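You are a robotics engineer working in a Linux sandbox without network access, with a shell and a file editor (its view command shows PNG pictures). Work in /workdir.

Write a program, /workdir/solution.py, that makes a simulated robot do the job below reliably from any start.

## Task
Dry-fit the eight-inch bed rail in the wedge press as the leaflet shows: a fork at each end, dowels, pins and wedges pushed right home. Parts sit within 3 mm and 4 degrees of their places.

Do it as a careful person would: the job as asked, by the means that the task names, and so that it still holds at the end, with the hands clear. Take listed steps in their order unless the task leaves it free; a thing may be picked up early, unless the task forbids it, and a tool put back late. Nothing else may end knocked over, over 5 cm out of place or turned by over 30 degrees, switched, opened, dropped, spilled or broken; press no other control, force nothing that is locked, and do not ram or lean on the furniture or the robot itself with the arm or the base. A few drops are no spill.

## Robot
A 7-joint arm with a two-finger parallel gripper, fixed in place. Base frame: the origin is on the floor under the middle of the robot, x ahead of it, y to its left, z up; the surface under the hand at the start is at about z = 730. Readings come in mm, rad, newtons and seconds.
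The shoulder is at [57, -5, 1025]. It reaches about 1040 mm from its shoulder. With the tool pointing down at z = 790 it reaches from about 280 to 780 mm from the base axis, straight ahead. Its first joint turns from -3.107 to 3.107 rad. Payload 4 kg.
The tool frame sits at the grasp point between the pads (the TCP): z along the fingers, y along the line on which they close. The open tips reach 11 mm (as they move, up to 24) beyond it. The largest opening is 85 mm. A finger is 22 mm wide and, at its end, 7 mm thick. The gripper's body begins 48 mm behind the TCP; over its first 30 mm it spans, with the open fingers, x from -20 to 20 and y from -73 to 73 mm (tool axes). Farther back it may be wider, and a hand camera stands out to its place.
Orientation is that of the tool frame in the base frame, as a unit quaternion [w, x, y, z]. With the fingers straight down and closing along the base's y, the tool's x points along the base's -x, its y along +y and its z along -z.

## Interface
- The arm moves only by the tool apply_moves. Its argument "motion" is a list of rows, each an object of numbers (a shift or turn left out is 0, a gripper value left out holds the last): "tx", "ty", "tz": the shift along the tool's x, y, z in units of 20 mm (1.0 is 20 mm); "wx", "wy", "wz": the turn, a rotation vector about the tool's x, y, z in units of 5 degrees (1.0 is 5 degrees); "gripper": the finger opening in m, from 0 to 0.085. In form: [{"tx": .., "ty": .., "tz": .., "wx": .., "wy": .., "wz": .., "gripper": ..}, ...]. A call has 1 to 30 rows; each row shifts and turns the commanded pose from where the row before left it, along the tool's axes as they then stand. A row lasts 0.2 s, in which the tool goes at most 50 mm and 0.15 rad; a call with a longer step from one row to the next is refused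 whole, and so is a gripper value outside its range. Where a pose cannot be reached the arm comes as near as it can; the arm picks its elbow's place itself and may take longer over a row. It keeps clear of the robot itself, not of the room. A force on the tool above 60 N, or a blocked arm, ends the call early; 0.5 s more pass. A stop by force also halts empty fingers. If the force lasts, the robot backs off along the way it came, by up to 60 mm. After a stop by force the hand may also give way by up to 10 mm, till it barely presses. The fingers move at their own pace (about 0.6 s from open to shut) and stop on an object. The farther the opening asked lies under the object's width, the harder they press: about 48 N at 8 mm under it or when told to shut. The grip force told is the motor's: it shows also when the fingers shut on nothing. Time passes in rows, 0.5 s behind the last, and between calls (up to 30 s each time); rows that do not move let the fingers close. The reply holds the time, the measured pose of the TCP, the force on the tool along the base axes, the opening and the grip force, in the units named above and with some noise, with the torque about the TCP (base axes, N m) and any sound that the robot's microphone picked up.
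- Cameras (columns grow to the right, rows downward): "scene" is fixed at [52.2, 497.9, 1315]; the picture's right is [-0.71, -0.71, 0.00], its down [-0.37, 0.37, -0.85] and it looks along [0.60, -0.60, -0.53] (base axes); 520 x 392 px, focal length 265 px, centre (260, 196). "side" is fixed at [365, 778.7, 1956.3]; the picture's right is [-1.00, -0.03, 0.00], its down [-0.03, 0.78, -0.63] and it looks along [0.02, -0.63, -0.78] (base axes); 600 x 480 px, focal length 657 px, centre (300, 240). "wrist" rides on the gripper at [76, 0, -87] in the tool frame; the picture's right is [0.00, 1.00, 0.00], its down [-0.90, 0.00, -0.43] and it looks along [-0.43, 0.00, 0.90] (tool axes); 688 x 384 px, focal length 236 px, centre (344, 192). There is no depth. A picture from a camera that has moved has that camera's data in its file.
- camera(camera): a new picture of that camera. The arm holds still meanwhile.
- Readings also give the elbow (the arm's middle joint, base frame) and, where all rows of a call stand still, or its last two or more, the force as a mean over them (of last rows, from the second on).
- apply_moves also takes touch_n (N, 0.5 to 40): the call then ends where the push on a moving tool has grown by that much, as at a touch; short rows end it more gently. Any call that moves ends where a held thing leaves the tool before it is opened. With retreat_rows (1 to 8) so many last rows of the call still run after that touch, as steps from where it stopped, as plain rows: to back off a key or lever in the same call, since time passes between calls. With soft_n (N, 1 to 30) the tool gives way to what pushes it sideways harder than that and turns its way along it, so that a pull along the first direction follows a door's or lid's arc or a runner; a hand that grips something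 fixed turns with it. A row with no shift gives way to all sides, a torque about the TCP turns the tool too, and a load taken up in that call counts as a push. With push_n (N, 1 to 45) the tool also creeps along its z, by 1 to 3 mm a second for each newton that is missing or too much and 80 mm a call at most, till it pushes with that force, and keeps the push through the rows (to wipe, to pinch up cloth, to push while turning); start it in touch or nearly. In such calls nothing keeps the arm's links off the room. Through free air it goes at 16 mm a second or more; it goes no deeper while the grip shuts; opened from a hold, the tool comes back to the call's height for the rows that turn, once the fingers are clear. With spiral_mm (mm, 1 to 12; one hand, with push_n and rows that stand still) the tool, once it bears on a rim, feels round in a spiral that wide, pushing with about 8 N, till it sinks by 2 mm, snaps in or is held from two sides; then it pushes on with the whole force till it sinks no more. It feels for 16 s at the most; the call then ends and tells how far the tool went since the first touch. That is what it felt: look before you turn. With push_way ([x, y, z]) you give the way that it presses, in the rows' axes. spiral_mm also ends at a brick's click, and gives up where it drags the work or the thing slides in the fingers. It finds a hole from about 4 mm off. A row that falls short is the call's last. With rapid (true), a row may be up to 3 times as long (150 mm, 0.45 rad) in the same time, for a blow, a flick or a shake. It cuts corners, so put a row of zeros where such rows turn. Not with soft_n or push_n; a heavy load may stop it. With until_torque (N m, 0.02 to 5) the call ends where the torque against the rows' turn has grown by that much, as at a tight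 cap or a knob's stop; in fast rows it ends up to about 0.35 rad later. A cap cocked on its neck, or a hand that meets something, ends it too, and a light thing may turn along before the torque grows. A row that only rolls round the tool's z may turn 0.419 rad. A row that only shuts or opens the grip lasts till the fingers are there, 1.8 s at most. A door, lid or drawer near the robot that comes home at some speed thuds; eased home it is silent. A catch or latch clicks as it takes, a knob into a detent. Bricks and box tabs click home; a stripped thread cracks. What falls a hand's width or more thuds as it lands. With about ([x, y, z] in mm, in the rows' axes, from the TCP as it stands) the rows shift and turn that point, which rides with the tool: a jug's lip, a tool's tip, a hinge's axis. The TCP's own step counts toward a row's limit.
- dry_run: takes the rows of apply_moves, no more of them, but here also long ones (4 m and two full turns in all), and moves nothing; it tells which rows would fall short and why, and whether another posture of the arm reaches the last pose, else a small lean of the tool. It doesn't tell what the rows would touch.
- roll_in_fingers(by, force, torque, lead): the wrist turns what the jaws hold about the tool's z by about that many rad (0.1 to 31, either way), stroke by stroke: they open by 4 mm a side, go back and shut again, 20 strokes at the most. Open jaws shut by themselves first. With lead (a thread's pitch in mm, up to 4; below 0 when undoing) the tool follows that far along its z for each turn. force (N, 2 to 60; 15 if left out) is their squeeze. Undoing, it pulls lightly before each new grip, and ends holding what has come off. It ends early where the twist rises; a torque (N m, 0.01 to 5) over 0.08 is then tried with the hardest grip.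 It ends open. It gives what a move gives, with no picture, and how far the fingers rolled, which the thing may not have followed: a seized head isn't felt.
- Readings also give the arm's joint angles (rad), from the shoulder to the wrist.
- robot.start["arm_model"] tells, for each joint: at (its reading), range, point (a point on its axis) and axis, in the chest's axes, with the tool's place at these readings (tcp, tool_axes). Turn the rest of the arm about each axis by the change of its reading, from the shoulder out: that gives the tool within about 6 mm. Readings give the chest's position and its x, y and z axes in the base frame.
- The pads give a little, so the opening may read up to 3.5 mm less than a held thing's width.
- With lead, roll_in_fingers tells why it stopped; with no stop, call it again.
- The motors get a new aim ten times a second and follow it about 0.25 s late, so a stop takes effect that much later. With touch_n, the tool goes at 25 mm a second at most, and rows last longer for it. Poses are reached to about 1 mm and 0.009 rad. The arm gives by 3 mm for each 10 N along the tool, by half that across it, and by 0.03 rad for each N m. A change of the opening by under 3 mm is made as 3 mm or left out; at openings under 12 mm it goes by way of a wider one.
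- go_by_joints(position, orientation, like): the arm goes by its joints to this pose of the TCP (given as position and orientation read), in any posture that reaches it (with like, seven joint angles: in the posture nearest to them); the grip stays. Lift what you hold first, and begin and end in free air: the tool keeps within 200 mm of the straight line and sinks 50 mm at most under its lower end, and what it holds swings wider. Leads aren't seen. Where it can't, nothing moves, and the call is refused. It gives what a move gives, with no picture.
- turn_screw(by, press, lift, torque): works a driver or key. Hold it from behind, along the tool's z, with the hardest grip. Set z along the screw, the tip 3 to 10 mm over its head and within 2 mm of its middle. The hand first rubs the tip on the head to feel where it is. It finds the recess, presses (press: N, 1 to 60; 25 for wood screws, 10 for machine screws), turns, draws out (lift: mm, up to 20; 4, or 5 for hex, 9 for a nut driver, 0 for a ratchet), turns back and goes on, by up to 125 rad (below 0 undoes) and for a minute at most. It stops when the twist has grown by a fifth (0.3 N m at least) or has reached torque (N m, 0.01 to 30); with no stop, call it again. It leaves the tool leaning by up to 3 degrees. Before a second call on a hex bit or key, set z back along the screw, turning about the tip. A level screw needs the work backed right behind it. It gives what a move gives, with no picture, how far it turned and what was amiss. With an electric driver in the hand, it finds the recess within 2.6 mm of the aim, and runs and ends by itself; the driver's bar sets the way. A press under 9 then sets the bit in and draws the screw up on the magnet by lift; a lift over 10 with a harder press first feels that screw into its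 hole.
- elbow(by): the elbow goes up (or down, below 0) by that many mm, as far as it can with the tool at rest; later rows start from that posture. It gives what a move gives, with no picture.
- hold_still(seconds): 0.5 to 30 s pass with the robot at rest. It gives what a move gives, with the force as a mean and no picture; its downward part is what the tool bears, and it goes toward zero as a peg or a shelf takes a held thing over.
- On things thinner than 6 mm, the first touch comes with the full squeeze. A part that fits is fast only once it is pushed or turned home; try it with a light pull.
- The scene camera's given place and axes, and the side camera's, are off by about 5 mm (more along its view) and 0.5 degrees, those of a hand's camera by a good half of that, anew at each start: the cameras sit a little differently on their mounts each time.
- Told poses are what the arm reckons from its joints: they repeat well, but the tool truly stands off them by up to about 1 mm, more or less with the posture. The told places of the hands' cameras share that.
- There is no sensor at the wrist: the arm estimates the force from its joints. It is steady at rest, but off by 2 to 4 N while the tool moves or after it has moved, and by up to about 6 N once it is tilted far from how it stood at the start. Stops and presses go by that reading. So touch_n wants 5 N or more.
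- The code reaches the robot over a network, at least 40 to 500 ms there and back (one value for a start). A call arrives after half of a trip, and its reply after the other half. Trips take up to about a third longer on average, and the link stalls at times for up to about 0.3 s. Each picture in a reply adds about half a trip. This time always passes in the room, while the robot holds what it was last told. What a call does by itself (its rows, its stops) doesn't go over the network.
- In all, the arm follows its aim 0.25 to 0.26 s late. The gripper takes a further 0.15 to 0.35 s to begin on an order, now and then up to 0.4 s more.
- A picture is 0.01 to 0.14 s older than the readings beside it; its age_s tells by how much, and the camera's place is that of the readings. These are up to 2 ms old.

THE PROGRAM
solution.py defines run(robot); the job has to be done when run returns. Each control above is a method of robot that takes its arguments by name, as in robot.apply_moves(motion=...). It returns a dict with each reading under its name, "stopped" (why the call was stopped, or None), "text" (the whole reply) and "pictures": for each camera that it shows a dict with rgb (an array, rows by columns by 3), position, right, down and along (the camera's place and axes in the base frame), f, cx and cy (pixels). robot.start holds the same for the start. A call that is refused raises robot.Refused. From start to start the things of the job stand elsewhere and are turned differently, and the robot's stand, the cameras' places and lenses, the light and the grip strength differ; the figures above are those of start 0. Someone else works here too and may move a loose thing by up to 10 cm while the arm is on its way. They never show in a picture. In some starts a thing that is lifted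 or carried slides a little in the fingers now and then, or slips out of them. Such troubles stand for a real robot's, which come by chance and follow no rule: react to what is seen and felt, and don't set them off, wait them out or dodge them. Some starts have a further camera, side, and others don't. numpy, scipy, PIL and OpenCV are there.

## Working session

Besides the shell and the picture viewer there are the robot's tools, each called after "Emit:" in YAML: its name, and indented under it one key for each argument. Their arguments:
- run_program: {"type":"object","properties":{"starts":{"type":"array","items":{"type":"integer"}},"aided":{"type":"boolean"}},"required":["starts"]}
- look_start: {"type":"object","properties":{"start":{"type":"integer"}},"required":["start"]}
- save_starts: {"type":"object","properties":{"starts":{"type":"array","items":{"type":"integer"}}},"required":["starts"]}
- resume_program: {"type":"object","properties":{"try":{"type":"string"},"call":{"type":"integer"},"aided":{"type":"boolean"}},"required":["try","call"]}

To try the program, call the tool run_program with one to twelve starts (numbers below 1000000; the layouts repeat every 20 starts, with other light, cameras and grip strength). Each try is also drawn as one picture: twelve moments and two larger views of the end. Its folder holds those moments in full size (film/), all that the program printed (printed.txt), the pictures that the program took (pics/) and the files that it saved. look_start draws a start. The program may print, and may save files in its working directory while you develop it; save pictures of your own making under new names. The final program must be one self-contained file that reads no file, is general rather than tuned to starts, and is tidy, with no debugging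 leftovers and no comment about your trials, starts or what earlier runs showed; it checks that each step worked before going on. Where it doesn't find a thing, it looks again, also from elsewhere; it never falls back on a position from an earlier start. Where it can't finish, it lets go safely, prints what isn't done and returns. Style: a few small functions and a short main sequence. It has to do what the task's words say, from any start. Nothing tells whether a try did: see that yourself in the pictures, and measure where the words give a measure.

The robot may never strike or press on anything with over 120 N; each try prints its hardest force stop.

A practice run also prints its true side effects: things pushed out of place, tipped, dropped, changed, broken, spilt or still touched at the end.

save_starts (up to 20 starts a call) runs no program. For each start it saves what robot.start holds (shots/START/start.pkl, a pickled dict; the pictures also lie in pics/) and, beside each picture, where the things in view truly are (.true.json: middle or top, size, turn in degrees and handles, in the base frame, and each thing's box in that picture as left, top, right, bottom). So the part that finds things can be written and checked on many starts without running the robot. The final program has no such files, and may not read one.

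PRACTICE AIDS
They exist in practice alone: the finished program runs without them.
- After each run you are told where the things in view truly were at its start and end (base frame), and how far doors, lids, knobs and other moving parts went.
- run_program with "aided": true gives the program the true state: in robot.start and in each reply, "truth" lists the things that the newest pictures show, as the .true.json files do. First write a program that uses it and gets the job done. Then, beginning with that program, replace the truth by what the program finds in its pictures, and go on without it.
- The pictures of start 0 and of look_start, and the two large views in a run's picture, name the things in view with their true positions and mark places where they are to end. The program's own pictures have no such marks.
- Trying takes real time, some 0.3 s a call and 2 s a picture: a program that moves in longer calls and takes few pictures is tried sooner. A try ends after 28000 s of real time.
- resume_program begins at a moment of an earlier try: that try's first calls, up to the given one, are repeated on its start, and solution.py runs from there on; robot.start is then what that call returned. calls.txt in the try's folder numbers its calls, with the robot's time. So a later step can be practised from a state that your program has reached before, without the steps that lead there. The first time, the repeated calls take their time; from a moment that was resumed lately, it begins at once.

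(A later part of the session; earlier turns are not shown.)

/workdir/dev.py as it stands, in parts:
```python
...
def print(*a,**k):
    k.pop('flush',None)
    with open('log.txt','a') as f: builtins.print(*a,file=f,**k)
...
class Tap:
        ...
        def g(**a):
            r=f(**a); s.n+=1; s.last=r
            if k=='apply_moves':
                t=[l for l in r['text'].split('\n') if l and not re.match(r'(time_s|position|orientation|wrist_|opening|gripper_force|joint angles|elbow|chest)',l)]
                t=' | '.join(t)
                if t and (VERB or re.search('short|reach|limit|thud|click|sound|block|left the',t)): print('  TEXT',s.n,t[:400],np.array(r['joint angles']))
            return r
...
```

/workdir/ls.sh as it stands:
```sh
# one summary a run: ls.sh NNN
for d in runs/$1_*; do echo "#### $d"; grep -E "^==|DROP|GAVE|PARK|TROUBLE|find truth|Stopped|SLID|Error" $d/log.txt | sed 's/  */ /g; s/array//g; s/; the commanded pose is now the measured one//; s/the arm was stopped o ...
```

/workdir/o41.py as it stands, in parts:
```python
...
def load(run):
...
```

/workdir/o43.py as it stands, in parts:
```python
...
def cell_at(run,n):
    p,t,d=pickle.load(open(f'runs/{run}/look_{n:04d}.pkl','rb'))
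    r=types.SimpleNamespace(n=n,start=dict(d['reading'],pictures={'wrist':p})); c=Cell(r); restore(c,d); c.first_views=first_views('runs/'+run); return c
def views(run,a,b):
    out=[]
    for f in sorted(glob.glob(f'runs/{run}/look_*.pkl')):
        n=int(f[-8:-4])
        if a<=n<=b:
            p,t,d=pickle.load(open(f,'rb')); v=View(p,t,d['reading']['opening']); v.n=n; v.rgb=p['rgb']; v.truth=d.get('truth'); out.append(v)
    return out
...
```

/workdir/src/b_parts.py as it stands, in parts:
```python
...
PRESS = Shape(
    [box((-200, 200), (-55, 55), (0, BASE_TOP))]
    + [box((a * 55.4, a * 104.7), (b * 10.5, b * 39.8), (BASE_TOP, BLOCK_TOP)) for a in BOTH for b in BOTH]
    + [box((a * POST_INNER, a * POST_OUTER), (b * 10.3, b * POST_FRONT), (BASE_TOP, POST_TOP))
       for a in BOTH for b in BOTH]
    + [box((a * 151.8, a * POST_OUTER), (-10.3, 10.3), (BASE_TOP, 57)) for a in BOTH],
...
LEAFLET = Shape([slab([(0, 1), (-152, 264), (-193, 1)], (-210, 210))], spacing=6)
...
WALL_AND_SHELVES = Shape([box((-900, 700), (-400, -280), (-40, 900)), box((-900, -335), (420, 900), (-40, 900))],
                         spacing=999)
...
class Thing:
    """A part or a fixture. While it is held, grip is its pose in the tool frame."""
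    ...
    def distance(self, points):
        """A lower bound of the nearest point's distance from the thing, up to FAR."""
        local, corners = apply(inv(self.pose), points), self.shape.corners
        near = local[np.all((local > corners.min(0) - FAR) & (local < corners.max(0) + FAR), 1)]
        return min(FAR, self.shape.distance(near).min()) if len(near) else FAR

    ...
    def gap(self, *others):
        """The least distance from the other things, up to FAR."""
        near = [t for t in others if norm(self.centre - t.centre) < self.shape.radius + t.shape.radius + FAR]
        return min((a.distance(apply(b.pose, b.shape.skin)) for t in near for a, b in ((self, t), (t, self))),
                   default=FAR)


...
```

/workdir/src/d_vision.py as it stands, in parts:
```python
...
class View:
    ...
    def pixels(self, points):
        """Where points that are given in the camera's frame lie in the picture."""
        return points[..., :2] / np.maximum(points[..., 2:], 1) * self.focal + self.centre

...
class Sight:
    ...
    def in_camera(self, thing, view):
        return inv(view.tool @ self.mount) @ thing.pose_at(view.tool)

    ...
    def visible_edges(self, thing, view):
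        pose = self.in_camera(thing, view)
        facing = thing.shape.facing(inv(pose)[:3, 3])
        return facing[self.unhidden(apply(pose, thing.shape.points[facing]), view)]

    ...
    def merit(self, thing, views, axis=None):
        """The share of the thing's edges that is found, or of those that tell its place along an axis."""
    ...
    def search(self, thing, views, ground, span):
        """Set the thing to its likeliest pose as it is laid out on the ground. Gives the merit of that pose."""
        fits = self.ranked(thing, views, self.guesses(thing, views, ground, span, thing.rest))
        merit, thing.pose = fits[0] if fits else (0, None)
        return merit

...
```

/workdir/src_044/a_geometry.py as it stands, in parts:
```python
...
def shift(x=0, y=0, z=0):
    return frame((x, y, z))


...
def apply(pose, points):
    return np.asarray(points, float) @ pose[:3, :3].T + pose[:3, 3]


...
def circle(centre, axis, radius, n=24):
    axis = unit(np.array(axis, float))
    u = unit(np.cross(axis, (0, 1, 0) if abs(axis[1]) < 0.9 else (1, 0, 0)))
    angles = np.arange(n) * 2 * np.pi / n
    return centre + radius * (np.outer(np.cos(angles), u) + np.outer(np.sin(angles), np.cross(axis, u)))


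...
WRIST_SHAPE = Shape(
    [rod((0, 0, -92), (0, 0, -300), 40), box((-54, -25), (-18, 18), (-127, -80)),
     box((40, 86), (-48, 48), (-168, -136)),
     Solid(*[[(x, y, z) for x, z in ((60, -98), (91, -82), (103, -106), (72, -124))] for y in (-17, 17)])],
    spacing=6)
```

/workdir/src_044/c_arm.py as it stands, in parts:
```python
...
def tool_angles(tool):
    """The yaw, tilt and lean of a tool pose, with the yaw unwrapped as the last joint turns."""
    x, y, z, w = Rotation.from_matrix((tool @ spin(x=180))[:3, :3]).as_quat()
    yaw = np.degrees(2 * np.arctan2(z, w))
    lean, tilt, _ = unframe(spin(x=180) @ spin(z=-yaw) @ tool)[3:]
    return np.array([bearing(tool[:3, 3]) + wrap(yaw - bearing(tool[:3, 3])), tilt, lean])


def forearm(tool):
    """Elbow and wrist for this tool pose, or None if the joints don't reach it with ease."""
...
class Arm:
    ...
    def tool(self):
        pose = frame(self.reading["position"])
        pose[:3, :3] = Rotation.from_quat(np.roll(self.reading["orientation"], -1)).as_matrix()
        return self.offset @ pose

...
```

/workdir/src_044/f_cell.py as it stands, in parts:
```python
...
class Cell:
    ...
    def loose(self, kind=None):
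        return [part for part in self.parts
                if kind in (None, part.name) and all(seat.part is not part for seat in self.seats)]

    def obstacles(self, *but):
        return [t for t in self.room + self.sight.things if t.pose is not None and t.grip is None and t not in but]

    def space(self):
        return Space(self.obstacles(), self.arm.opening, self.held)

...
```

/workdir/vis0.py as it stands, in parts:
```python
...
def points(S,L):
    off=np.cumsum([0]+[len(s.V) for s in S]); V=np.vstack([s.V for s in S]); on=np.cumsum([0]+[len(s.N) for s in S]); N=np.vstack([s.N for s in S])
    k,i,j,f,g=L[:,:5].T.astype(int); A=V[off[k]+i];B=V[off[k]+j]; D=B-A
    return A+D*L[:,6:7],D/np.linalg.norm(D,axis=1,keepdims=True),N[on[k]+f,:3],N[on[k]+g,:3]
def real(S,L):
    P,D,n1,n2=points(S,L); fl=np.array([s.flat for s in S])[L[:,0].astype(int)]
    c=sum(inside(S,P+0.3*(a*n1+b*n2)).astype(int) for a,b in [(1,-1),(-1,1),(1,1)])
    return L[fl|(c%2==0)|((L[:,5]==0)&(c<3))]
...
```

```bash
cd /workdir && sh ls.sh 048; for r in runs/048_*; do echo "## $r"; grep -E "(hold|in|seated \d*|true held [0-9]+) (wide|narrow|batten)|seated.*(wide|narrow|batten)" $r/log.txt | grep -v "true held" | sed 's/  */ /g' | cut -c1-120; done; grep -h -B3 -A1 "stops so far" runs/04[578]*/log.txt | grep -c TEXT
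```

```text
#### runs/048_start478
[7] TROUBLE 354 the narrow board has slipped out 10.5
[7] find truth [(([153., -86., 35.]), 2)]
[7] TROUBLE 355  row 1: the held thing left the tool 0.0
[7] find truth [(([152., -85., 35.]), 0)]
[8] SLID 451 fork 6.6
[11]Stopped: harness end. Not fitted: pin, pin, wedge, wedge.
#### runs/048_start481
[11]Stopped: harness end. Not fitted: pin, pin, wedge, wedge.
#### runs/048_start482
[0] SLID 68 wide board 2.9
[0] SLID 70 wide board 2.9
[3] TROUBLE 185 the dowel is not where it was 24.1
[3] find truth [(([-325., 169., 26.]), 0)]
[7] SLID 574 narrow board 9.0
[9] SLID 636 fork 6.2
[11]Stopped: harness end. Not fitted: pin, pin, wedge, wedge.
#### runs/048_start487
[11]Stopped: harness end. Not fitted: pin, pin, wedge, wedge.
## runs/048_start478
 hold wide board 1.2 [-0.03 0.03 -0.03] 34
 in wide board [0. 0. 0.] [ 0.46 -0.59 0.9 0.03 -0.22 0.12] [-2.6 0.2 3. ] None
 seated 81 wide board 0.94 [-0.26 -0.75 1.42 -0.14 0.2 0.03]
 hold narrow board 13.5 [-71.76 -9.96 0.03] 34
 hold narrow board 15.4 [-69.61 -0. -0. ] 34
 in narrow board [0. 0. 0.] [-0.58 0.14 -1.28 -0.07 -0.06 0.02] [-1.1 -0.3 0.6] None
 seated 431 narrow board 1.06 [ 0.38 0.12 -1.23 -0.14 -0.14 0.04]
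 hold batten 3.1 [-90.58 0.03 0.03] 46
 in batten [0. 0. 0.] [-0.49 -0.49 -0.61 0.03 0.13 0.05] [-3. 0.5 3.5] None
 seated 518 batten 1.06 [-0.43 -0.49 -0.56 0.04 0.15 0.02]
## runs/048_start481
 hold wide board 1.3 [-45.01 -0.02 -0.03] 34
 in wide board [0. 0. 0.] [-0.56 -0.27 0.32 -0.04 0.1 -0.13] [-2.4 0.2 3.7] None
 seated 81 wide board 1.05 [-0.54 -0.36 0.81 -0.15 0. -0.06]
 hold narrow board 26.6 [-93.75 -9.99 -0.03] 27
 in narrow board [0. 0. 0.] [-0.13 -0.13 -1.49 0.1 -0.18 0.06] [-0.5 0.4 3.4] None
 seated 366 narrow board 0.99 [-0.81 -0.14 -0.83 0.08 -0.11 0.06]
 hold batten 12.7 [ 54.21 -10.03 0.03] 46
 in batten [0. 0. 0.] [-0.69 -0.23 -0.87 -0.15 0.07 0.03] [-1.3 1.1 2.9] None
 seated 462 batten 1.07 [-0.38 -0.2 -0.06 -0.16 0.06 0.02]
## runs/048_start482
 hold wide board 25.3 [-44.96 0.01 -0.01] 34
 in wide board [0. 0. 0.] [-0.21 -0.22 0.6 0.09 -0.15 -0.08] [0.5 2. 2.6] None
 seated 79 wide board 1.03 [-0.1 -0.3 0.93 -0.01 -0.09 -0.06]
 hold narrow board 27.0 [-44.99 0.01 -0.01] 34
 in narrow board [0. 0. 0.] [-0.04 -0.14 -1.41 -0.11 0.09 0.01] [-0.8 0.7 1.6] None
 seated 587 narrow board 1.05 [ 0.58 -0.16 -0.54 -0.18 0.13 -0.01]
 hold batten 27.5 [44.8 -0.01 -0.01] 46
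 in batten [0. 0. 0.] [ 0.12 0.04 -0.26 -0.1 -0.09 0.03] [ 2.1 -2.1 2.7] None
 seated 677 batten 1.08 [-0.53 0.06 0.76 -0.12 -0.04 0.03]
## runs/048_start487
 hold wide board 25.4 [0.06 0.06 0.09] 34
 in wide board [0. 0. 0.] [ 0.21 -0.13 0.87 0.06 0.07 -0.07] [ 2.1 1.6 -2.7] stopped in row 2: th
 seated 78 wide board 1.12 [ 0.34 -0.16 0.56 0.02 0. -0.09]
 hold narrow board 26.9 [0.04 0.06 0.09] 34
 in narrow board [0. 0. 0.] [ 0.25 -0.05 -0.52 0.12 -0.1 0.12] [0. 0.3 2.9] None
 seated 369 narrow board 0.97 [-1.02 -0.07 0.68 0.06 -0.02 0.12]
 hold batten 35.5 [-85.68 -10.08 0.06] 46
 in batten [0. 0. 0.] [ 0.44 -0.17 -0.47 -0.03 -0.06 -0.04] [1.1 2.1 4.2] None
 seated 460 batten 1.13 [ 0.27 -0.18 -1.22 -0.04 -0.14 -0.02]
21grep: warning: stray \ before d
grep: warning: stray \ before d
grep: warning: stray \ before d
grep: warning: stray \ before d
```

```bash
cd /workdir && cut -c1-170 runs/048_start482/log.txt | sed 's/array//g; s/  */ /g' | grep -v "ELBOW\| ->\|press \|TRUE off" | awk '/^== 3 /{p=1} /^== 4 /{p=0} p' | head -50; grep -h "sees.*dowel" runs/04[578]*/log.txt | awk '{print $4}' | sort -n | head -20 | tr '\n' ' '; cat > o51.py <<'E'
exec(open('o43.py').read())
ims=[]
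for run,n in (('045_start426',170),('048_start482',185)):
    c=cell_at(run,n); v=views(run,n,n)[0]
    part=[p for p in c.loose('dowel') if p.tried][0]
    for draw in (0,1):
        im=cv2.resize(v.rgb[...,::-1],None,fx=4,fy=4,interpolation=cv2.INTER_CUBIC)
        if draw:
            for t in c.loose('dowel')+[c.block]:
                for px in v.pixels(apply(c.sight.in_camera(t,v),t.shape.points[c.sight.visible_edges(t,v)])): cv2.circle(im,((px+0.5)*4).astype(int),1,(0,0,255) if t is part else (0,255,0),-1)
        px=(v.pixels(apply(c.sight.in_camera(part,v),[part.shape.middle]))[0]*4).astype(int)
        ims.append(im[max(0,px[1]-250):px[1]+250,px[0]-300:px[0]+300])
    print(run,c.sight.merit(part,[v]),c.sight.clarity)
cv2.imwrite('v/t.png',np.vstack([np.hstack(ims[:2]),np.hstack(ims[2:])]))
E
python o51.py
```

```text
== 3 call 179 t=279.8 cpu=48
== 3 call 179 t=279.8 cpu=48
 hold dowel 9.4 [-15.03 0. -0.02] 24
 sees 185 dowel 0.24 [-0.46 2.07 0. -0. -0. 0.05]
 TROUBLE 185 the dowel is not where it was 24.1
Trying again: the dowel is not where it was.
 flat [(0.43, ([-325., 169., 26.])), (0.29, ([-313., -12., 4.])), (0.16, ([-285., -10., 4.]))]
 find 221 dowel 0.72 0.42 [-324.96 168.7 26.06] [-0. 0. 1.]
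 find 249 dowel 0.27 0 [-309.22 -10.97 -1.92] [-1. -0. -0.]
 flat [(0.55, ([-325., 169., 26.])), (0.33, ([-325., 169., 23.])), (0.05, ([-202., 220., 10.]))]
 find 276 dowel 0.69 0.39 [-324.97 168.84 26.16] [-0. 0. 1.]
 find 276 dowel 0.7 0.4 [-324.97 168.83 26.13] [-0. -0. -1.]
 flat [(0.0, ([-338., 259., 258.])), (0.0, ([-338., 261., 257.])), (0.0, ([-338., 261., 256.]))]
 flat [(0.41, ([-325., 169., 26.])), (0.36, ([-284., -16., 5.])), (0.31, ([-285., -16., 5.]))]
 find 325 dowel 0.68 0.38 [-324.9 168.81 26.09] [-0. -0. 1.]
 find 351 dowel 0.23 0 [-285.44 -10.72 -2.24] [-1. -0. 0.]
 find 351 dowel 0.25 0 [-287.95 -10.22 -0.71] [-1. 0. 0.]
 flat [(0.5, ([-325., 168., 26.])), (0.22, ([-320., 170., 27.])), (0.0, ([-135., 216., 16.]))]
 find 377 dowel 0.69 0.39 [-325. 168.85 25.86] [-0. 0. 1.]
 find 377 dowel 0.58 0.28 [-321.61 169.33 26.07] [-0.15 -0. -0.99]
 flat [(0.0, ([-328., -35., 182.])), (0.0, ([-247., 254., 182.])), (0.0, ([-342., -38., 170.]))]
 find truth [(([-325., 169., 26.]), 0)]
 hold dowel 9.2 [-43.69 0. -0. ] 24
 sees 384 dowel 0.61 [-0.11 -0.08 0. -0. -0. 0. ]
 sees 387 dowel 0.76 [-0.47 0.04 -0. -0. -0. 1.03]
 shut 9.5 69.8 [-0.8 -1. -0.2]
 true held 393 dowel [ 0.73 0.15 -0.16] tilt 0
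 grip 393 dowel 0.0 [ 0. -0.01 0.02 0. 0. 0. ] 9.2
 true held 399 dowel [ 0.87 0.1 -0.68] tilt 0
 grip 399 dowel 0.0 [ 0. -0.05 0.01 0. 0. 0. ] 9.2
 true held 401 dowel [ 0.19 -0.01 -0.5 ] tilt 0
 grip 401 dowel 0.1 [ 0. -0.02 0.06 0. 0. -0. ] 9.2
 mouth [-0.09 -0.84 -0.22 -0.02 -0.14 0.17]
 in dowel [0. 0. 0.] [-0.43 -1.59 14.68 -0.33 -0.01 0.13] [1. 1. 1.8] stopped in row 1: th
0.24 0.32 0.45 0.45 0.48 0.48 0.5 0.5 0.51 0.52 0.52 0.52 0.53 0.53 0.53 0.54 0.54 0.55 0.55 0.56 045_start426 0.36072461683914375 0.8075517990595044
048_start482 0.39185803349082043 0.8631349981820177
```

View /workdir/v/t.png

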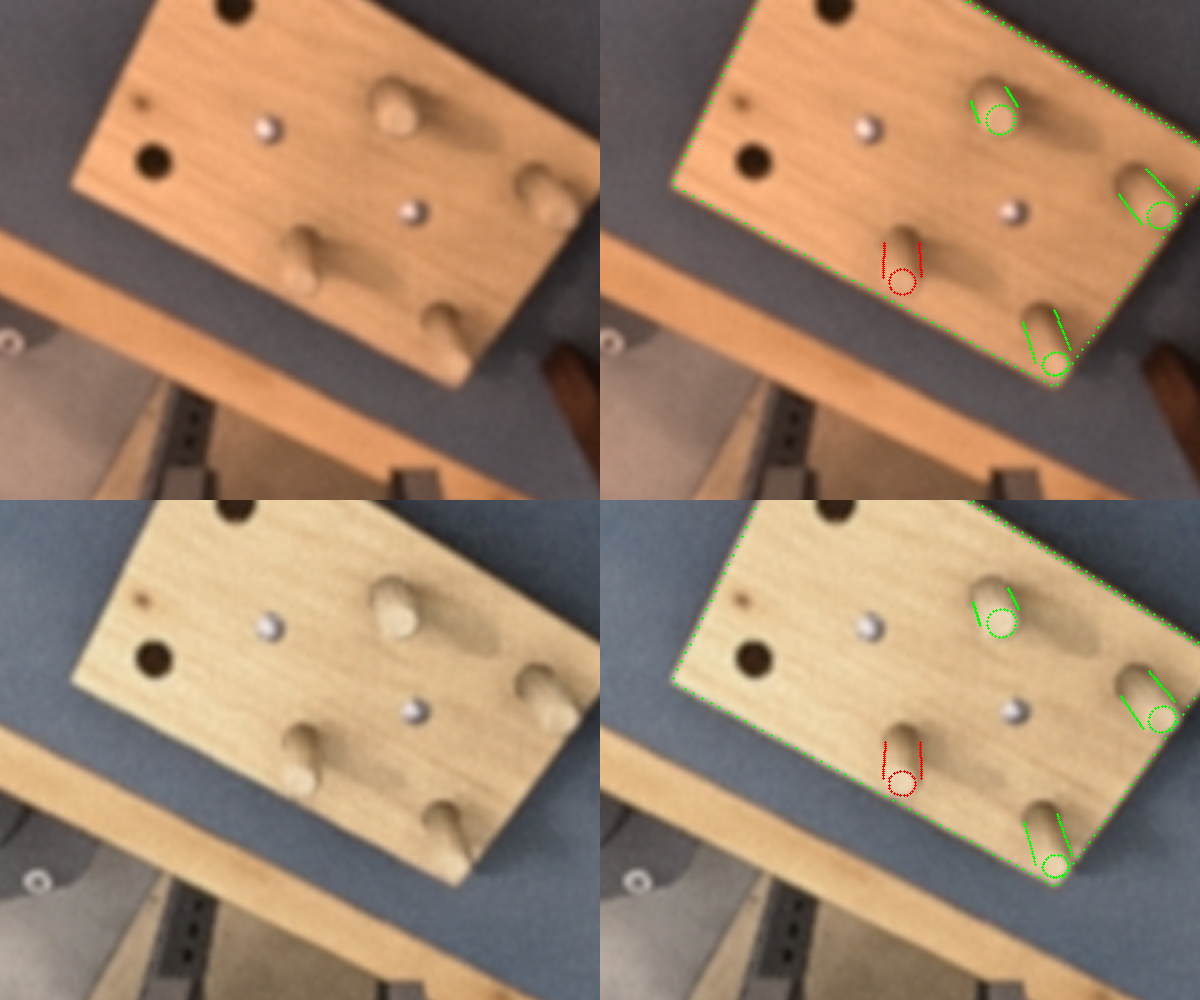

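```bash
cd /workdir && python - <<'E'
import glob,re
for f in sorted(glob.glob('runs/04[578]*/log.txt')):
    L=open(f).read().split('\n'); k=None
    for i,l in enumerate(L):
        m=re.match(r'== (\d+) ',l)
        if m: k=int(m[1])
        if re.search(r'press .* False',l) or ('TEXT' in l and re.search('force|blocked',l)):
            prev=[re.sub(r' +',' ',x)[:22] for x in L[max(0,i-3):i+3] if 'press' in x or x.startswith('  in')]
            print(f[5:17],k,re.sub(r'.*?\]( \|)?','',l,1)[:90] if 'TEXT' in l else '',prev)
E
```

```text
045_start424 4  heard: snap | stops so far: 1, the hardest at 60 N | stopped in row 1: the force on the t [' press 6.4/22 True [ 0', ' press 6.2/27 True [ 0', ' press 5.9/33 True [ 0', ' press -0.9/3 False [ ']
045_start424 4  [' press 6.2/27 True [ 0', ' press 5.9/33 True [ 0', ' press -0.9/3 False [ ']
045_start425 6  the forearm leant on something, up to 69 N | hardest press of base, trunk or arm so far:  [' TEXT 464 joints allow']
045_start426 3  heard: snap | stops so far: 1, the hardest at 60 N | stopped in row 1: the force on the t [' press 7.1/24 True [ 0', ' press 6.8/28 True [-0', ' press 6.6/32 True [-0', ' press -0.3/1 False [ ']
045_start426 3  [' press 6.8/28 True [-0', ' press 6.6/32 True [-0', ' press -0.3/1 False [ ']
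045_start426 4  heard: snap | stops so far: 2, the hardest at 60 N | stopped in row 1: the force on the t [' press 7.0/24 True [ 0', ' press 6.8/29 True [-0', ' press 6.7/33 True [ 0', ' press -0.2/-1 False [']
045_start426 4  [' press 6.8/29 True [-0', ' press 6.7/33 True [ 0', ' press -0.2/-1 False [']
045_start427 3  heard: snap | stops so far: 1, the hardest at 60 N | stopped in row 1: the force on the t [' press 6.3/21 True [-0', ' press 6.1/27 True [ 0', ' press 6.0/32 True [ 0', ' press -1.3/1 False [-']
045_start427 3  [' press 6.1/27 True [ 0', ' press 6.0/32 True [ 0', ' press -1.3/1 False [-']
045_start431 6  heard: snap | stops so far: 1, the hardest at 60 N | stopped in row 1: the force on the t [' press 6.8/18 True [ 0', ' press 6.7/24 True [-0', ' press 6.3/28 True [-0', ' press -1.0/-0 False [']
045_start431 6  [' press 6.7/24 True [-0', ' press 6.3/28 True [-0', ' press -1.0/-0 False [']
045_start432 2  heard: snap | stops so far: 1, the hardest at 60 N | stopped in row 1: the force on the t [' press 6.1/21 True [-1', ' press 5.8/24 True [-0', ' press 5.7/28 True [-1', ' press -1.2/-1 False [']
045_start432 2  [' press 5.8/24 True [-0', ' press 5.7/28 True [-1', ' press -1.2/-1 False [']
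045_start433 2  heard: snap | stops so far: 1, the hardest at 60 N | stopped in row 1: the force on the t [' press 6.1/28 True [-0', ' press 6.1/33 True [-0', ' press 6.1/37 True [-0', ' press -1.3/1 False [ ']
045_start433 2  [' press 6.1/33 True [-0', ' press 6.1/37 True [-0', ' press -1.3/1 False [ ']
047_start456 6  heard: snap | stops so far: 1, the hardest at 60 N | stopped in row 1: the force on the t [' press 7.1/26 True [ 0', ' press 7.0/32 True [ 0', ' press 6.4/35 True [ 0', ' press -0.7/1 False [ ']
047_start456 6  [' press 7.0/32 True [ 0', ' press 6.4/35 True [ 0', ' press -0.7/1 False [ ']
047_start458 4  heard: snap | stops so far: 1, the hardest at 60 N | stopped in row 1: the force on the t [' press 7.6/27 True [-0', ' press 7.6/32 True [-0', ' press 7.2/36 True [ 0', ' press 0.2/2 False [ 0']
047_start458 4  [' press 7.6/32 True [-0', ' press 7.2/36 True [ 0', ' press 0.2/2 False [ 0']
047_start459 3  heard: snap | stops so far: 1, the hardest at 60 N | stopped in row 1: the force on the t [' press 6.5/20 True [ 0', ' press 6.1/26 True [ 0', ' press 5.9/28 True [ 0', ' press -1.2/2 False [-']
047_start459 3  [' press 6.1/26 True [ 0', ' press 5.9/28 True [ 0', ' press -1.2/2 False [-']
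047_start459 4  heard: snap | stops so far: 2, the hardest at 60 N | stopped in row 1: the force on the t [' press 6.2/26 True [ 0', ' press 6.1/28 True [ 0', ' press 5.8/33 True [-0', ' press -1.1/2 False [ ']
047_start459 4  [' press 6.1/28 True [ 0', ' press 5.8/33 True [-0', ' press -1.1/2 False [ ']
047_start460 5  heard: snap | stops so far: 1, the hardest at 60 N | stopped in row 1: the force on the t [' press 7.6/22 True [ 0', ' press 7.5/28 True [ 0', ' press 7.2/32 True [-0', ' press 0.3/-1 False [-']
047_start460 5  [' press 7.5/28 True [ 0', ' press 7.2/32 True [-0', ' press 0.3/-1 False [-']
047_start460 6  heard: snap | stops so far: 2, the hardest at 60 N | stopped in row 1: the force on the t [' press 7.5/21 True [ 0', ' press 7.1/26 True [ 0', ' press 6.9/30 True [-0', ' press 0.1/-0 False [ ']
047_start460 6  [' press 7.1/26 True [ 0', ' press 6.9/30 True [-0', ' press 0.1/-0 False [ ']
047_start462 3  heard: snap | stops so far: 1, the hardest at 60 N | stopped in row 1: the force on the t [' press 7.2/29 True [ 0', ' press 6.8/31 True [ 0', ' press 6.8/35 True [-0', ' press -0.4/2 False [-']
047_start462 3  [' press 6.8/31 True [ 0', ' press 6.8/35 True [-0', ' press -0.4/2 False [-']
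047_start463 3  heard: snap | stops so far: 1, the hardest at 60 N | stopped in row 1: the force on the t [' press 6.9/24 True [ 0', ' press 6.7/28 True [-0', ' press 6.5/30 True [-0', ' press -0.3/3 False [ ']
047_start463 3  [' press 6.7/28 True [-0', ' press 6.5/30 True [-0', ' press -0.3/3 False [ ']
048_start478 1  heard: snap | stops so far: 1, the hardest at 60 N | stopped in row 1: the force on the t [' press 5.5/27 True [-0', ' press 5.2/31 True [-0', ' press 5.2/35 True [-0', ' press -1.1/2 False [ ']
048_start478 1  [' press 5.2/31 True [-0', ' press 5.2/35 True [-0', ' press -1.1/2 False [ ']
048_start481 3  heard: snap | stops so far: 1, the hardest at 60 N | stopped in row 1: the force on the t [' press 6.5/18 True [-0', ' press 6.3/22 True [ 0', ' press 6.0/28 True [ 0', ' press -0.8/-1 False [']
048_start481 3  [' press 6.3/22 True [ 0', ' press 6.0/28 True [ 0', ' press -0.8/-1 False [']
048_start481 5  heard: snap | stops so far: 2, the hardest at 60 N | stopped in row 1: the force on the t [' press 6.8/24 True [ 0', ' press 6.8/27 True [-0', ' press 6.3/31 True [-0', ' press -0.9/0 False [ ']
048_start481 5  [' press 6.8/27 True [-0', ' press 6.3/31 True [-0', ' press -0.9/0 False [ ']<stdin>:9: DeprecationWarning: 'count' is passed as positional argument
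```

```bash
cd /workdir && grep -l "leant" runs/*/log.txt; grep -h "leant" runs/0[34]*/log.txt | cut -c1-420; grep -n "ELBOW 4[56]\|^   ->" runs/045_start425/log.txt | grep -A1 "ELBOW 4[56]"; cat > o52.py <<'E'
exec(open('o43.py').read())
c=cell_at('045_start425',463); tool=c.arm.tool; P=inv(c.press.pose)
print('tool',apply(P,tool[:3,3]),tool_angles(tool),'elbow real',apply(P,c.arm.reading['elbow']),c.arm.reading['joint angles'])
for dz in (0,-15,-32,-40):
    t=shift(z=dz)@tool; j=forearm(t); print(dz,[apply(P,x).round() for x in j],c.space().gap(t))
    for e in (j[0],np.array(c.arm.reading['elbow'])):
        link=np.linspace(e,j[1],40); print('   link',[(th.name,round(th.shape.distance(apply(inv(th.pose),link)).min())) for th in c.obstacles() if th.shape.distance(apply(inv(th.pose),link)).min()<110])
    print('   wrist',[(th.name,round(Thing('w',WRIST_SHAPE,pose=t).gap(th))) for th in c.obstacles() if Thing('w',WRIST_SHAPE,pose=t).gap(th)<30])
E
python o52.py; grep -E "^46[0-9] " runs/045_start425/calls.txt; ls runs/045_start425/film
```

```text
runs/028_start120/log.txt
runs/028_start122/log.txt
runs/029_start133/log.txt
runs/032_start185/log.txt
runs/033_start191/log.txt
runs/045_start425/log.txt
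  TEXT 382 joints allow a turn about the tool's z of: [5.411, -1.92] | the forearm leant on something, up to 21 N | stops so far: 1 | stopped in row 19: the arm was blocked (forearm on something outside); the commanded pose is now the measured one [-1.22  1.39 -1.02  1.19 -0.03  0.84  1.7 ]
  TEXT 429 joints allow a turn about the tool's z of: [5.236, -1.92] | the forearm leant on something, up to 25 N | stops so far: 2 | stopped in row 19: the arm was blocked (forearm on something outside); the commanded pose is now the measured one [-1.23  1.41 -1.08  1.19  0.09  0.84  1.6 ]
  TEXT 775 joints allow a turn about the tool's z of: [2.094, -4.538] | the upper arm leant on something, up to 39 N | stops so far: 1 | stopped in row 8: the arm was blocked (upper arm on something outside); the commanded pose is now the measured one [ 1.53 -1.16  2.46  0.78  0.14  1.57 -1.15]
  TEXT 2959 joints allow a turn about the tool's z of: [4.887, -3.142] | the upper arm leant on something, up to 18 N | stops so far: 4 | stopped in row 10: the arm was blocked; the commanded pose is now the measured one [-1.78  0.94 -0.99  1.6   0.57  0.41  0.41]
  TEXT 2966 joints allow a turn about the tool's z of: [5.411, -2.443] | the upper arm leant on something, up to 69 N | hardest press of base, trunk or arm so far: 68 N | stops so far: 5 | stopped in row 6: the arm was blocked (upper arm on something outside); the commanded pose is now the measured one [-1.55  0.97 -0.27  1.5  -0.89  0.72  2.11]
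  TEXT 2980 joints allow a turn about the tool's z of: [2.094, -5.585] | the upper arm leant on something, up to 25 N | hardest press of base, trunk or arm so far: 68 N | stops so far: 6 | stopped in row 6: the arm was blocked (upper arm on something outside); the commanded pose is now the measured one [-1.55  0.97 -0.26  1.48 -0.82  0.72 -1.12]
  TEXT 464 joints allow a turn about the tool's z of: [2.094, -4.887] | the forearm leant on something, up to 69 N | hardest press of base, trunk or arm so far: 69 N | stops so far: 1 | stopped in row 2: the arm was blocked (forearm on something outside); the commanded pose is now the measured one [-1.11  1.35 -0.6   0.93 -0.51  1.1  -1.13]
247:  ELBOW 458 59.230216077440566 [-0.478, 0.798, 0.344, 1.73, 0.473, 0.342, -1.309]
248:   -> 24.934402063067076 [-0.588, 0.782, 0.168, 1.723, 0.764, 0.407, -1.552]
254:  ELBOW 464 99.9749084958645 [-1.11, 1.349, -0.6, 0.93, -0.51, 1.105, -1.133]
255:   -> 37.12879195859663 [-0.97, 1.279, -0.201, 0.941, -0.913, 1.237, -0.967]
tool [ 158.25 -170.06   80.33] [-134.58  -60.18    0.2 ] elbow real [-181.65   89.82  395.1 ] [-1.115, 1.339, -0.606, 0.962, -0.506, 1.114, -1.164]
0 [array([-84.,  77., 426.]), array([-110., -171.,  234.])] 7.4098714108227455
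   link [('walls', 109), ('press', 57), ('dowel', 103), ('dowel', 103)]
   link [('walls', 109), ('press', 18), ('leaflet', 97), ('dowel', 103), ('dowel', 103)]
   wrist []
-15 [array([-85.,  73., 416.]), array([-110., -171.,  219.])] 7.279773678097001
   link [('walls', 109), ('press', 57), ('dowel', 98), ('dowel', 98), ('dowel', 103)]
   link [('walls', 109), ('press', 14), ('leaflet', 95), ('wide board', 107), ('dowel', 97), ('dowel', 97), ('dowel', 105)]
   wrist [('bench', 27)]
-32 [array([-85.,  70., 403.]), array([-110., -171.,  202.])] 7.1417317548037005
   link [('walls', 109), ('press', 57), ('wide board', 103), ('dowel', 91), ('dowel', 91), ('dowel', 96)]
   link [('walls', 109), ('press', 11), ('leaflet', 94), ('wide board', 100), ('dowel', 90), ('dowel', 91), ('dowel', 100)]
   wrist [('bench', 10)]
-40 [array([-85.,  68., 397.]), array([-110., -171.,  194.])] -0.26732932015056576
   link [('walls', 109), ('press', 57), ('wide board', 99), ('dowel', 88), ('dowel', 89), ('dowel', 94)]
   link [('walls', 109), ('press', 9), ('leaflet', 94), ('wide board', 95), ('dowel', 85), ('dowel', 89), ('dowel', 98)]
   wrist [('bench', 2)]
460 902.4 s apply_moves
461 905.7 s apply_moves
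462 908.3 s apply_moves
463 908.7 s camera
464 911.6 s apply_moves
465 913.9 s elbow
466 916.1 s apply_moves
467 919.6 s apply_moves
468 922.0 s apply_moves
469 923.9 s apply_moves
00_0s.png
01_56s.png
02_119s.png
03_191s.png
04_298s.png
05_418s.png
06_638s.png
07_838s.png
08_1033s.png
09_1272s.png
10_1485s.png
11_1797s.png
```

```bash
cd /workdir && cat > o53.py <<'E'
exec(open('o43.py').read())
rows=[]; dev=[]
for run in sorted(glob.glob('runs/04[578]*')):
    fs=sorted(glob.glob(run+'/look_*.pkl'))[14:]
    for f in fs:
        p,t,d=pickle.load(open(f,'rb')); j=forearm(t)
        if j is None or d['things'][1]['pose'] is None: continue
        press=d['things'][0]['pose']; link=np.linspace(*j,12); real=np.linspace(d['reading']['elbow'],j[1],12)
        dev.append(norm(real[0]-link[0])); g=[]
        for sh,pose in ((PRESS,press),(LEAFLET,d['things'][1]['pose']),(WALL_AND_SHELVES,press)):
            g.append(((sh.distance(apply(inv(pose),link))-np.linspace(140,50,12)).min(),sh.distance(apply(inv(pose),real)).min()-45))
        rows.append((run[5:],int(f[-8:-4]),np.array(g)))
print('elbow dev',np.percentile(dev,[50,90,99,100]).round(),len(dev))
for k,name in enumerate(('press','leaflet','walls')):
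    R=sorted(rows,key=lambda r:r[2][k,0])[:12]; print(name,[(r[0][9:],r[1],*r[2][k].round().astype(int).tolist()) for r in R])
    R=sorted(rows,key=lambda r:r[2][k,1])[:5]; print('   real',[(r[0][9:],r[1],*r[2][k].round().astype(int).tolist()) for r in R])
E
python o53.py; grep -h "ELBOW" runs/04[578]*/log.txt | awk '{print $3}' | sort -n | awk '{a[NR]=$1} END{print NR,a[int(NR/2)],a[int(NR*.9)],a[int(NR*.99)],a[NR]}'
```

```text
elbow dev [ 26.  55.  76. 121.] 2800
press [('425', 463, -43, -23), ('425', 518, -42, 21), ('425', 521, -27, 50), ('425', 515, -26, 51), ('425', 572, -19, 23), ('425', 575, -17, 49), ('425', 585, -17, 52), ('425', 578, -2, 49), ('428', 400, 1, 45), ('425', 583, 2, 48), ('428', 489, 3, 15), ('463', 523, 4, 14)]
   real [('425', 463, -43, -23), ('435', 517, 8, 13), ('426', 720, 8, 13), ('425', 383, 9, 14), ('463', 523, 4, 14)]
leaflet [('425', 463, 45, 52), ('425', 572, 62, 79), ('425', 575, 75, 109), ('425', 570, 75, 80), ('425', 401, 81, 86), ('425', 578, 82, 109), ('425', 445, 94, 99), ('425', 399, 97, 102), ('425', 430, 98, 103), ('425', 440, 120, 125), ('425', 435, 123, 128), ('428', 400, 148, 153)]
   real [('425', 463, 45, 52), ('425', 572, 62, 79), ('425', 570, 75, 80), ('425', 401, 81, 86), ('425', 445, 94, 99)]
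walls [('462', 134, -44, 73), ('459', 140, -43, 89), ('482', 140, -43, 70), ('432', 132, -43, 77), ('459', 321, -36, 69), ('482', 146, -35, 72), ('432', 302, -35, 69), ('459', 146, -35, 89), ('462', 140, -35, 78), ('482', 522, -35, 71), ('462', 306, -34, 75), ('432', 138, -34, 81)]
   real [('425', 521, 15, 20), ('425', 518, 15, 20), ('425', 515, 15, 20), ('482', 361, -12, 25), ('482', 307, -11, 32)]
503 58.60287167850573 74.3929646800307 86.26663495436489 122.85303146206883
```

```bash
cd /workdir && ls && wc -l src/* && cat fin.sh && cat src/e_plan.py
```

```text
DV.npy
DV1.6.npy
DV2.2.npy
G.json
G1.6.json
G2.2.json
a.txt
b.txt
base.py
col.pkl
dev.py
e1.py
e2.py
e3.py
e4.py
e5.py
e6.py
e7.py
e8.py
ed.py
fin.sh
final_038.py
fit1.py
fit2.py
fitted.pkl
fv414.pkl
geo.py
jh.py
lg.sh
lr.sh
ls.sh
m1.py
mc.py
mc2.py
mc_out.txt
mk.sh
mo.py
mont.py
o1.py
o10.py
o11.py
o12.py
o13.py
o14.py
o15.py
o16.py
o17.py
o18.py
o19.py
o2.py
o20.py
o21.py
o22.py
o23.py
o24.py
o25.py
o26.py
o27.py
o28.py
o29.py
o3.py
o30.py
o31.py
o32.py
o33.py
o34.py
o35.py
o36.py
o38.py
o4.py
o40.py
o41.py
o42.py
o43.py
o44.py
o45.py
o46.py
o47.py
o48.py
o49.py
o5.py
o50.py
o51.py
o52.py
o53.py
o6.py
o7.py
o8.py
o9.py
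off.py
offl.py
pics
pl.py
pp.py
prof.pkl
rect.py
runs
scan.py
sh.py
shots
solution.py
src
src_026
src_027
src_029
src_032
src_035
src_038
src_041
src_043
src_044
st414.pkl
start0
t1.py
t2.py
t3.py
t4.py
t5.py
t6.py
t7.py
t8.py
v
vis0.py
  198 src/a_geometry.py
  178 src/b_parts.py
  139 src/c_arm.py
  276 src/d_vision.py
  121 src/e_plan.py
  135 src/f_cell.py
  164 src/g_find.py
  308 src/h_job.py
 1519 total
cd /workdir; cat src/*.py | grep -v '#D$' > solution.py; python -c "import solution"; awk 'length>120{print FILENAME": "FNR": "length": "$0}' solution.py; wc -l solution.py; python -m pyflakes solution.py 2>/dev/null

# ---------------------------------------------------------------- planning

MARGINS = (20, 12, 6, 3)


def polar(tool):
    return np.r_[bearing(tool[:3, 3]), norm((tool[:3, 3] - SHOULDER)[:2]), tool[2, 3], tool_angles(tool)]


def from_polar(angle, radius, z, yaw, tilt=0, lean=0):
    return tool_pose(apply(frame((*SHOULDER[:2], z), (0, 0, angle)), (radius, 0, 0)), yaw, tilt, lean)


def lookout(angle, twist=0):
    """A pose that is high over everything on the bench."""
    return from_polar(angle, 360, BENCH_Z + 440, angle + twist, 10)


def raised(tool, z, upright=False):
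    """The reachable pose at this height that is nearest to being straight over the tool."""
    angle, radius, _, yaw, tilt, lean = polar(tool)
    for r in np.linspace(radius, 430, int(abs(radius - 430) / 15) + 2):
        pose = from_polar(angle, r, z, yaw, *(() if upright else (tilt, lean)))
        if forearm(pose) is not None and forearm(shift(z=8) @ pose) is not None:
            break
    return pose


def arc(start, end):
    """Poses on a way round the robot, without the start."""
    a, b = polar(start), polar(end)
    return [from_polar(*v) for v in np.linspace(a, b, int(abs(b[0] - a[0]) / 15) + 2)[1:]]


class Space:
    """The room between obstacles, for the hand at some opening and what it holds."""

    def __init__(self, obstacles, opening, held=None):
        self.obstacles, self.hand, self.held = obstacles, gripper_shape(round(opening)), held

    def gap(self, tool):
        """The least distance of the obstacles from the hand, the forearm and the held thing."""
        joints = forearm(tool)
        if joints is None:
            return -FAR
        bodies = [Thing("hand", self.hand, pose=tool), Thing("wrist", WRIST_SHAPE, pose=tool)]
        if self.held is not None:
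            bodies.append(Thing(self.held.name, self.held.shape, pose=self.held.pose_at(tool)))
        link = np.linspace(*joints, 12)
        return min([body.gap(*self.obstacles) for body in bodies]
                   + [thing.shape.distance(apply(inv(thing.pose), link)).min() - 50
                      for thing in self.obstacles if thing.shape in (PRESS, LEAFLET, WALL_AND_SHELVES)])

    def clear(self, poses, margin):
        steps = [p for a, b in zip(poses, poses[1:]) for p in between(a, b, 14, 4)]
        return all(self.gap(pose) > margin for k in (7, 3, 5, 1, 6, 2, 4, 0) for pose in steps[k::8])

    def climb(self, tool, z, margin, upright=False):
        """A way from the tool up to this height, straight or after a step aside, or None."""
        least = min(margin, self.gap(tool) - 1)
        steps = [(0, 0)] + list(itertools.product((25, 60), (180, 135, -135, 90, -90, 45, -45, 0)))
        for distance, angle in steps:
            aside = frame(apply(spin(z=bearing(tool[:3, 3]) + angle), (distance, 0, 0))) @ tool
            way = [tool, aside, raised(aside, z, upright)]
            if self.gap(way[-1]) > margin and self.clear(way, least):
                return way
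        return None

    def route(self, start, goal, floor):
        """Poses that lead to the goal and cross over as low as may be, but not under the floor."""
        heights = np.arange(max(start[2, 3], goal[2, 3], floor), BENCH_Z + 500, 35)
        for margin, z, upright in itertools.product(MARGINS, heights, (False, True)):
            up = self.climb(start, z, margin, upright)
            down = up and self.climb(goal, z, margin, upright)
            if down and self.clear(up[-1:] + arc(up[-1], down[-1]), margin):
                return up + up[-1:] + arc(up[-1], down[-1]) + down[::-1]
        raise Trouble("there is no clear way for the arm")

    def cost(self, poses):
        """How awkward these poses are: tight, steep, or with the last joint turned far."""
        steepness, gap = np.degrees(np.arccos(np.clip(-poses[0][2, 2], -1, 1))), 8
        for pose in poses:
            gap = min(gap, self.gap(pose)) if steepness < 65 else 0
            if gap <= 1:
                return np.inf
        twist = abs(tool_angles(poses[0])[0] - bearing(poses[0][:3, 3]))
        return 3 * (8 - gap) + max(0, steepness - 35) / 3 + twist / 100


Plan = collections.namedtuple("Plan", "cost part pose hold")


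def grasps(part, choices, obstacles):
    """Plans for picking the part up with those of the holds that there is room for. What was tried costs more."""
    for hold in choices:
        space, poses = Space(obstacles, hold.opening), [part.pose @ turn for turn in part.turns]
        costs = [space.cost([tool, tool @ shift(z=-22), tool @ shift(z=-45), shift(z=45) @ tool])
                 + sum(12 for old in part.tried if norm(unframe(inv(old) @ tool)) < 18) for tool in poses @ hold.tool]
        if min(costs) < np.inf:
            yield Plan(hold.penalty + min(costs), part, poses[np.argmin(costs)], hold)


def best_plan(picks, seat, obstacles):
    """The one of these plans that best suits the seat too, or None.

    Its pose is the part's, turned so that the hold sets it into the seat as it is."""
    best = Plan(np.inf, None, None, None)
    for cost, part, pose, hold in picks:
        if hold.penalty >= best.cost:
            break
        for turn in seat.turns if cost < best.cost else ():
            total = cost + Space(obstacles, hold.width + 8).cost([on @ turn @ hold.tool for on in seat.path()[::-1]])
            if total < best.cost:
                best = Plan(total, part, pose @ inv(turn), hold._replace(tool=turn @ hold.tool))
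    return best if best.part else None


def plan_fitting(part, seat, obstacles):
    """The best plan that takes the part straight to the seat, or None."""
    return best_plan(grasps(part, part.holds, obstacles), seat, obstacles)
```

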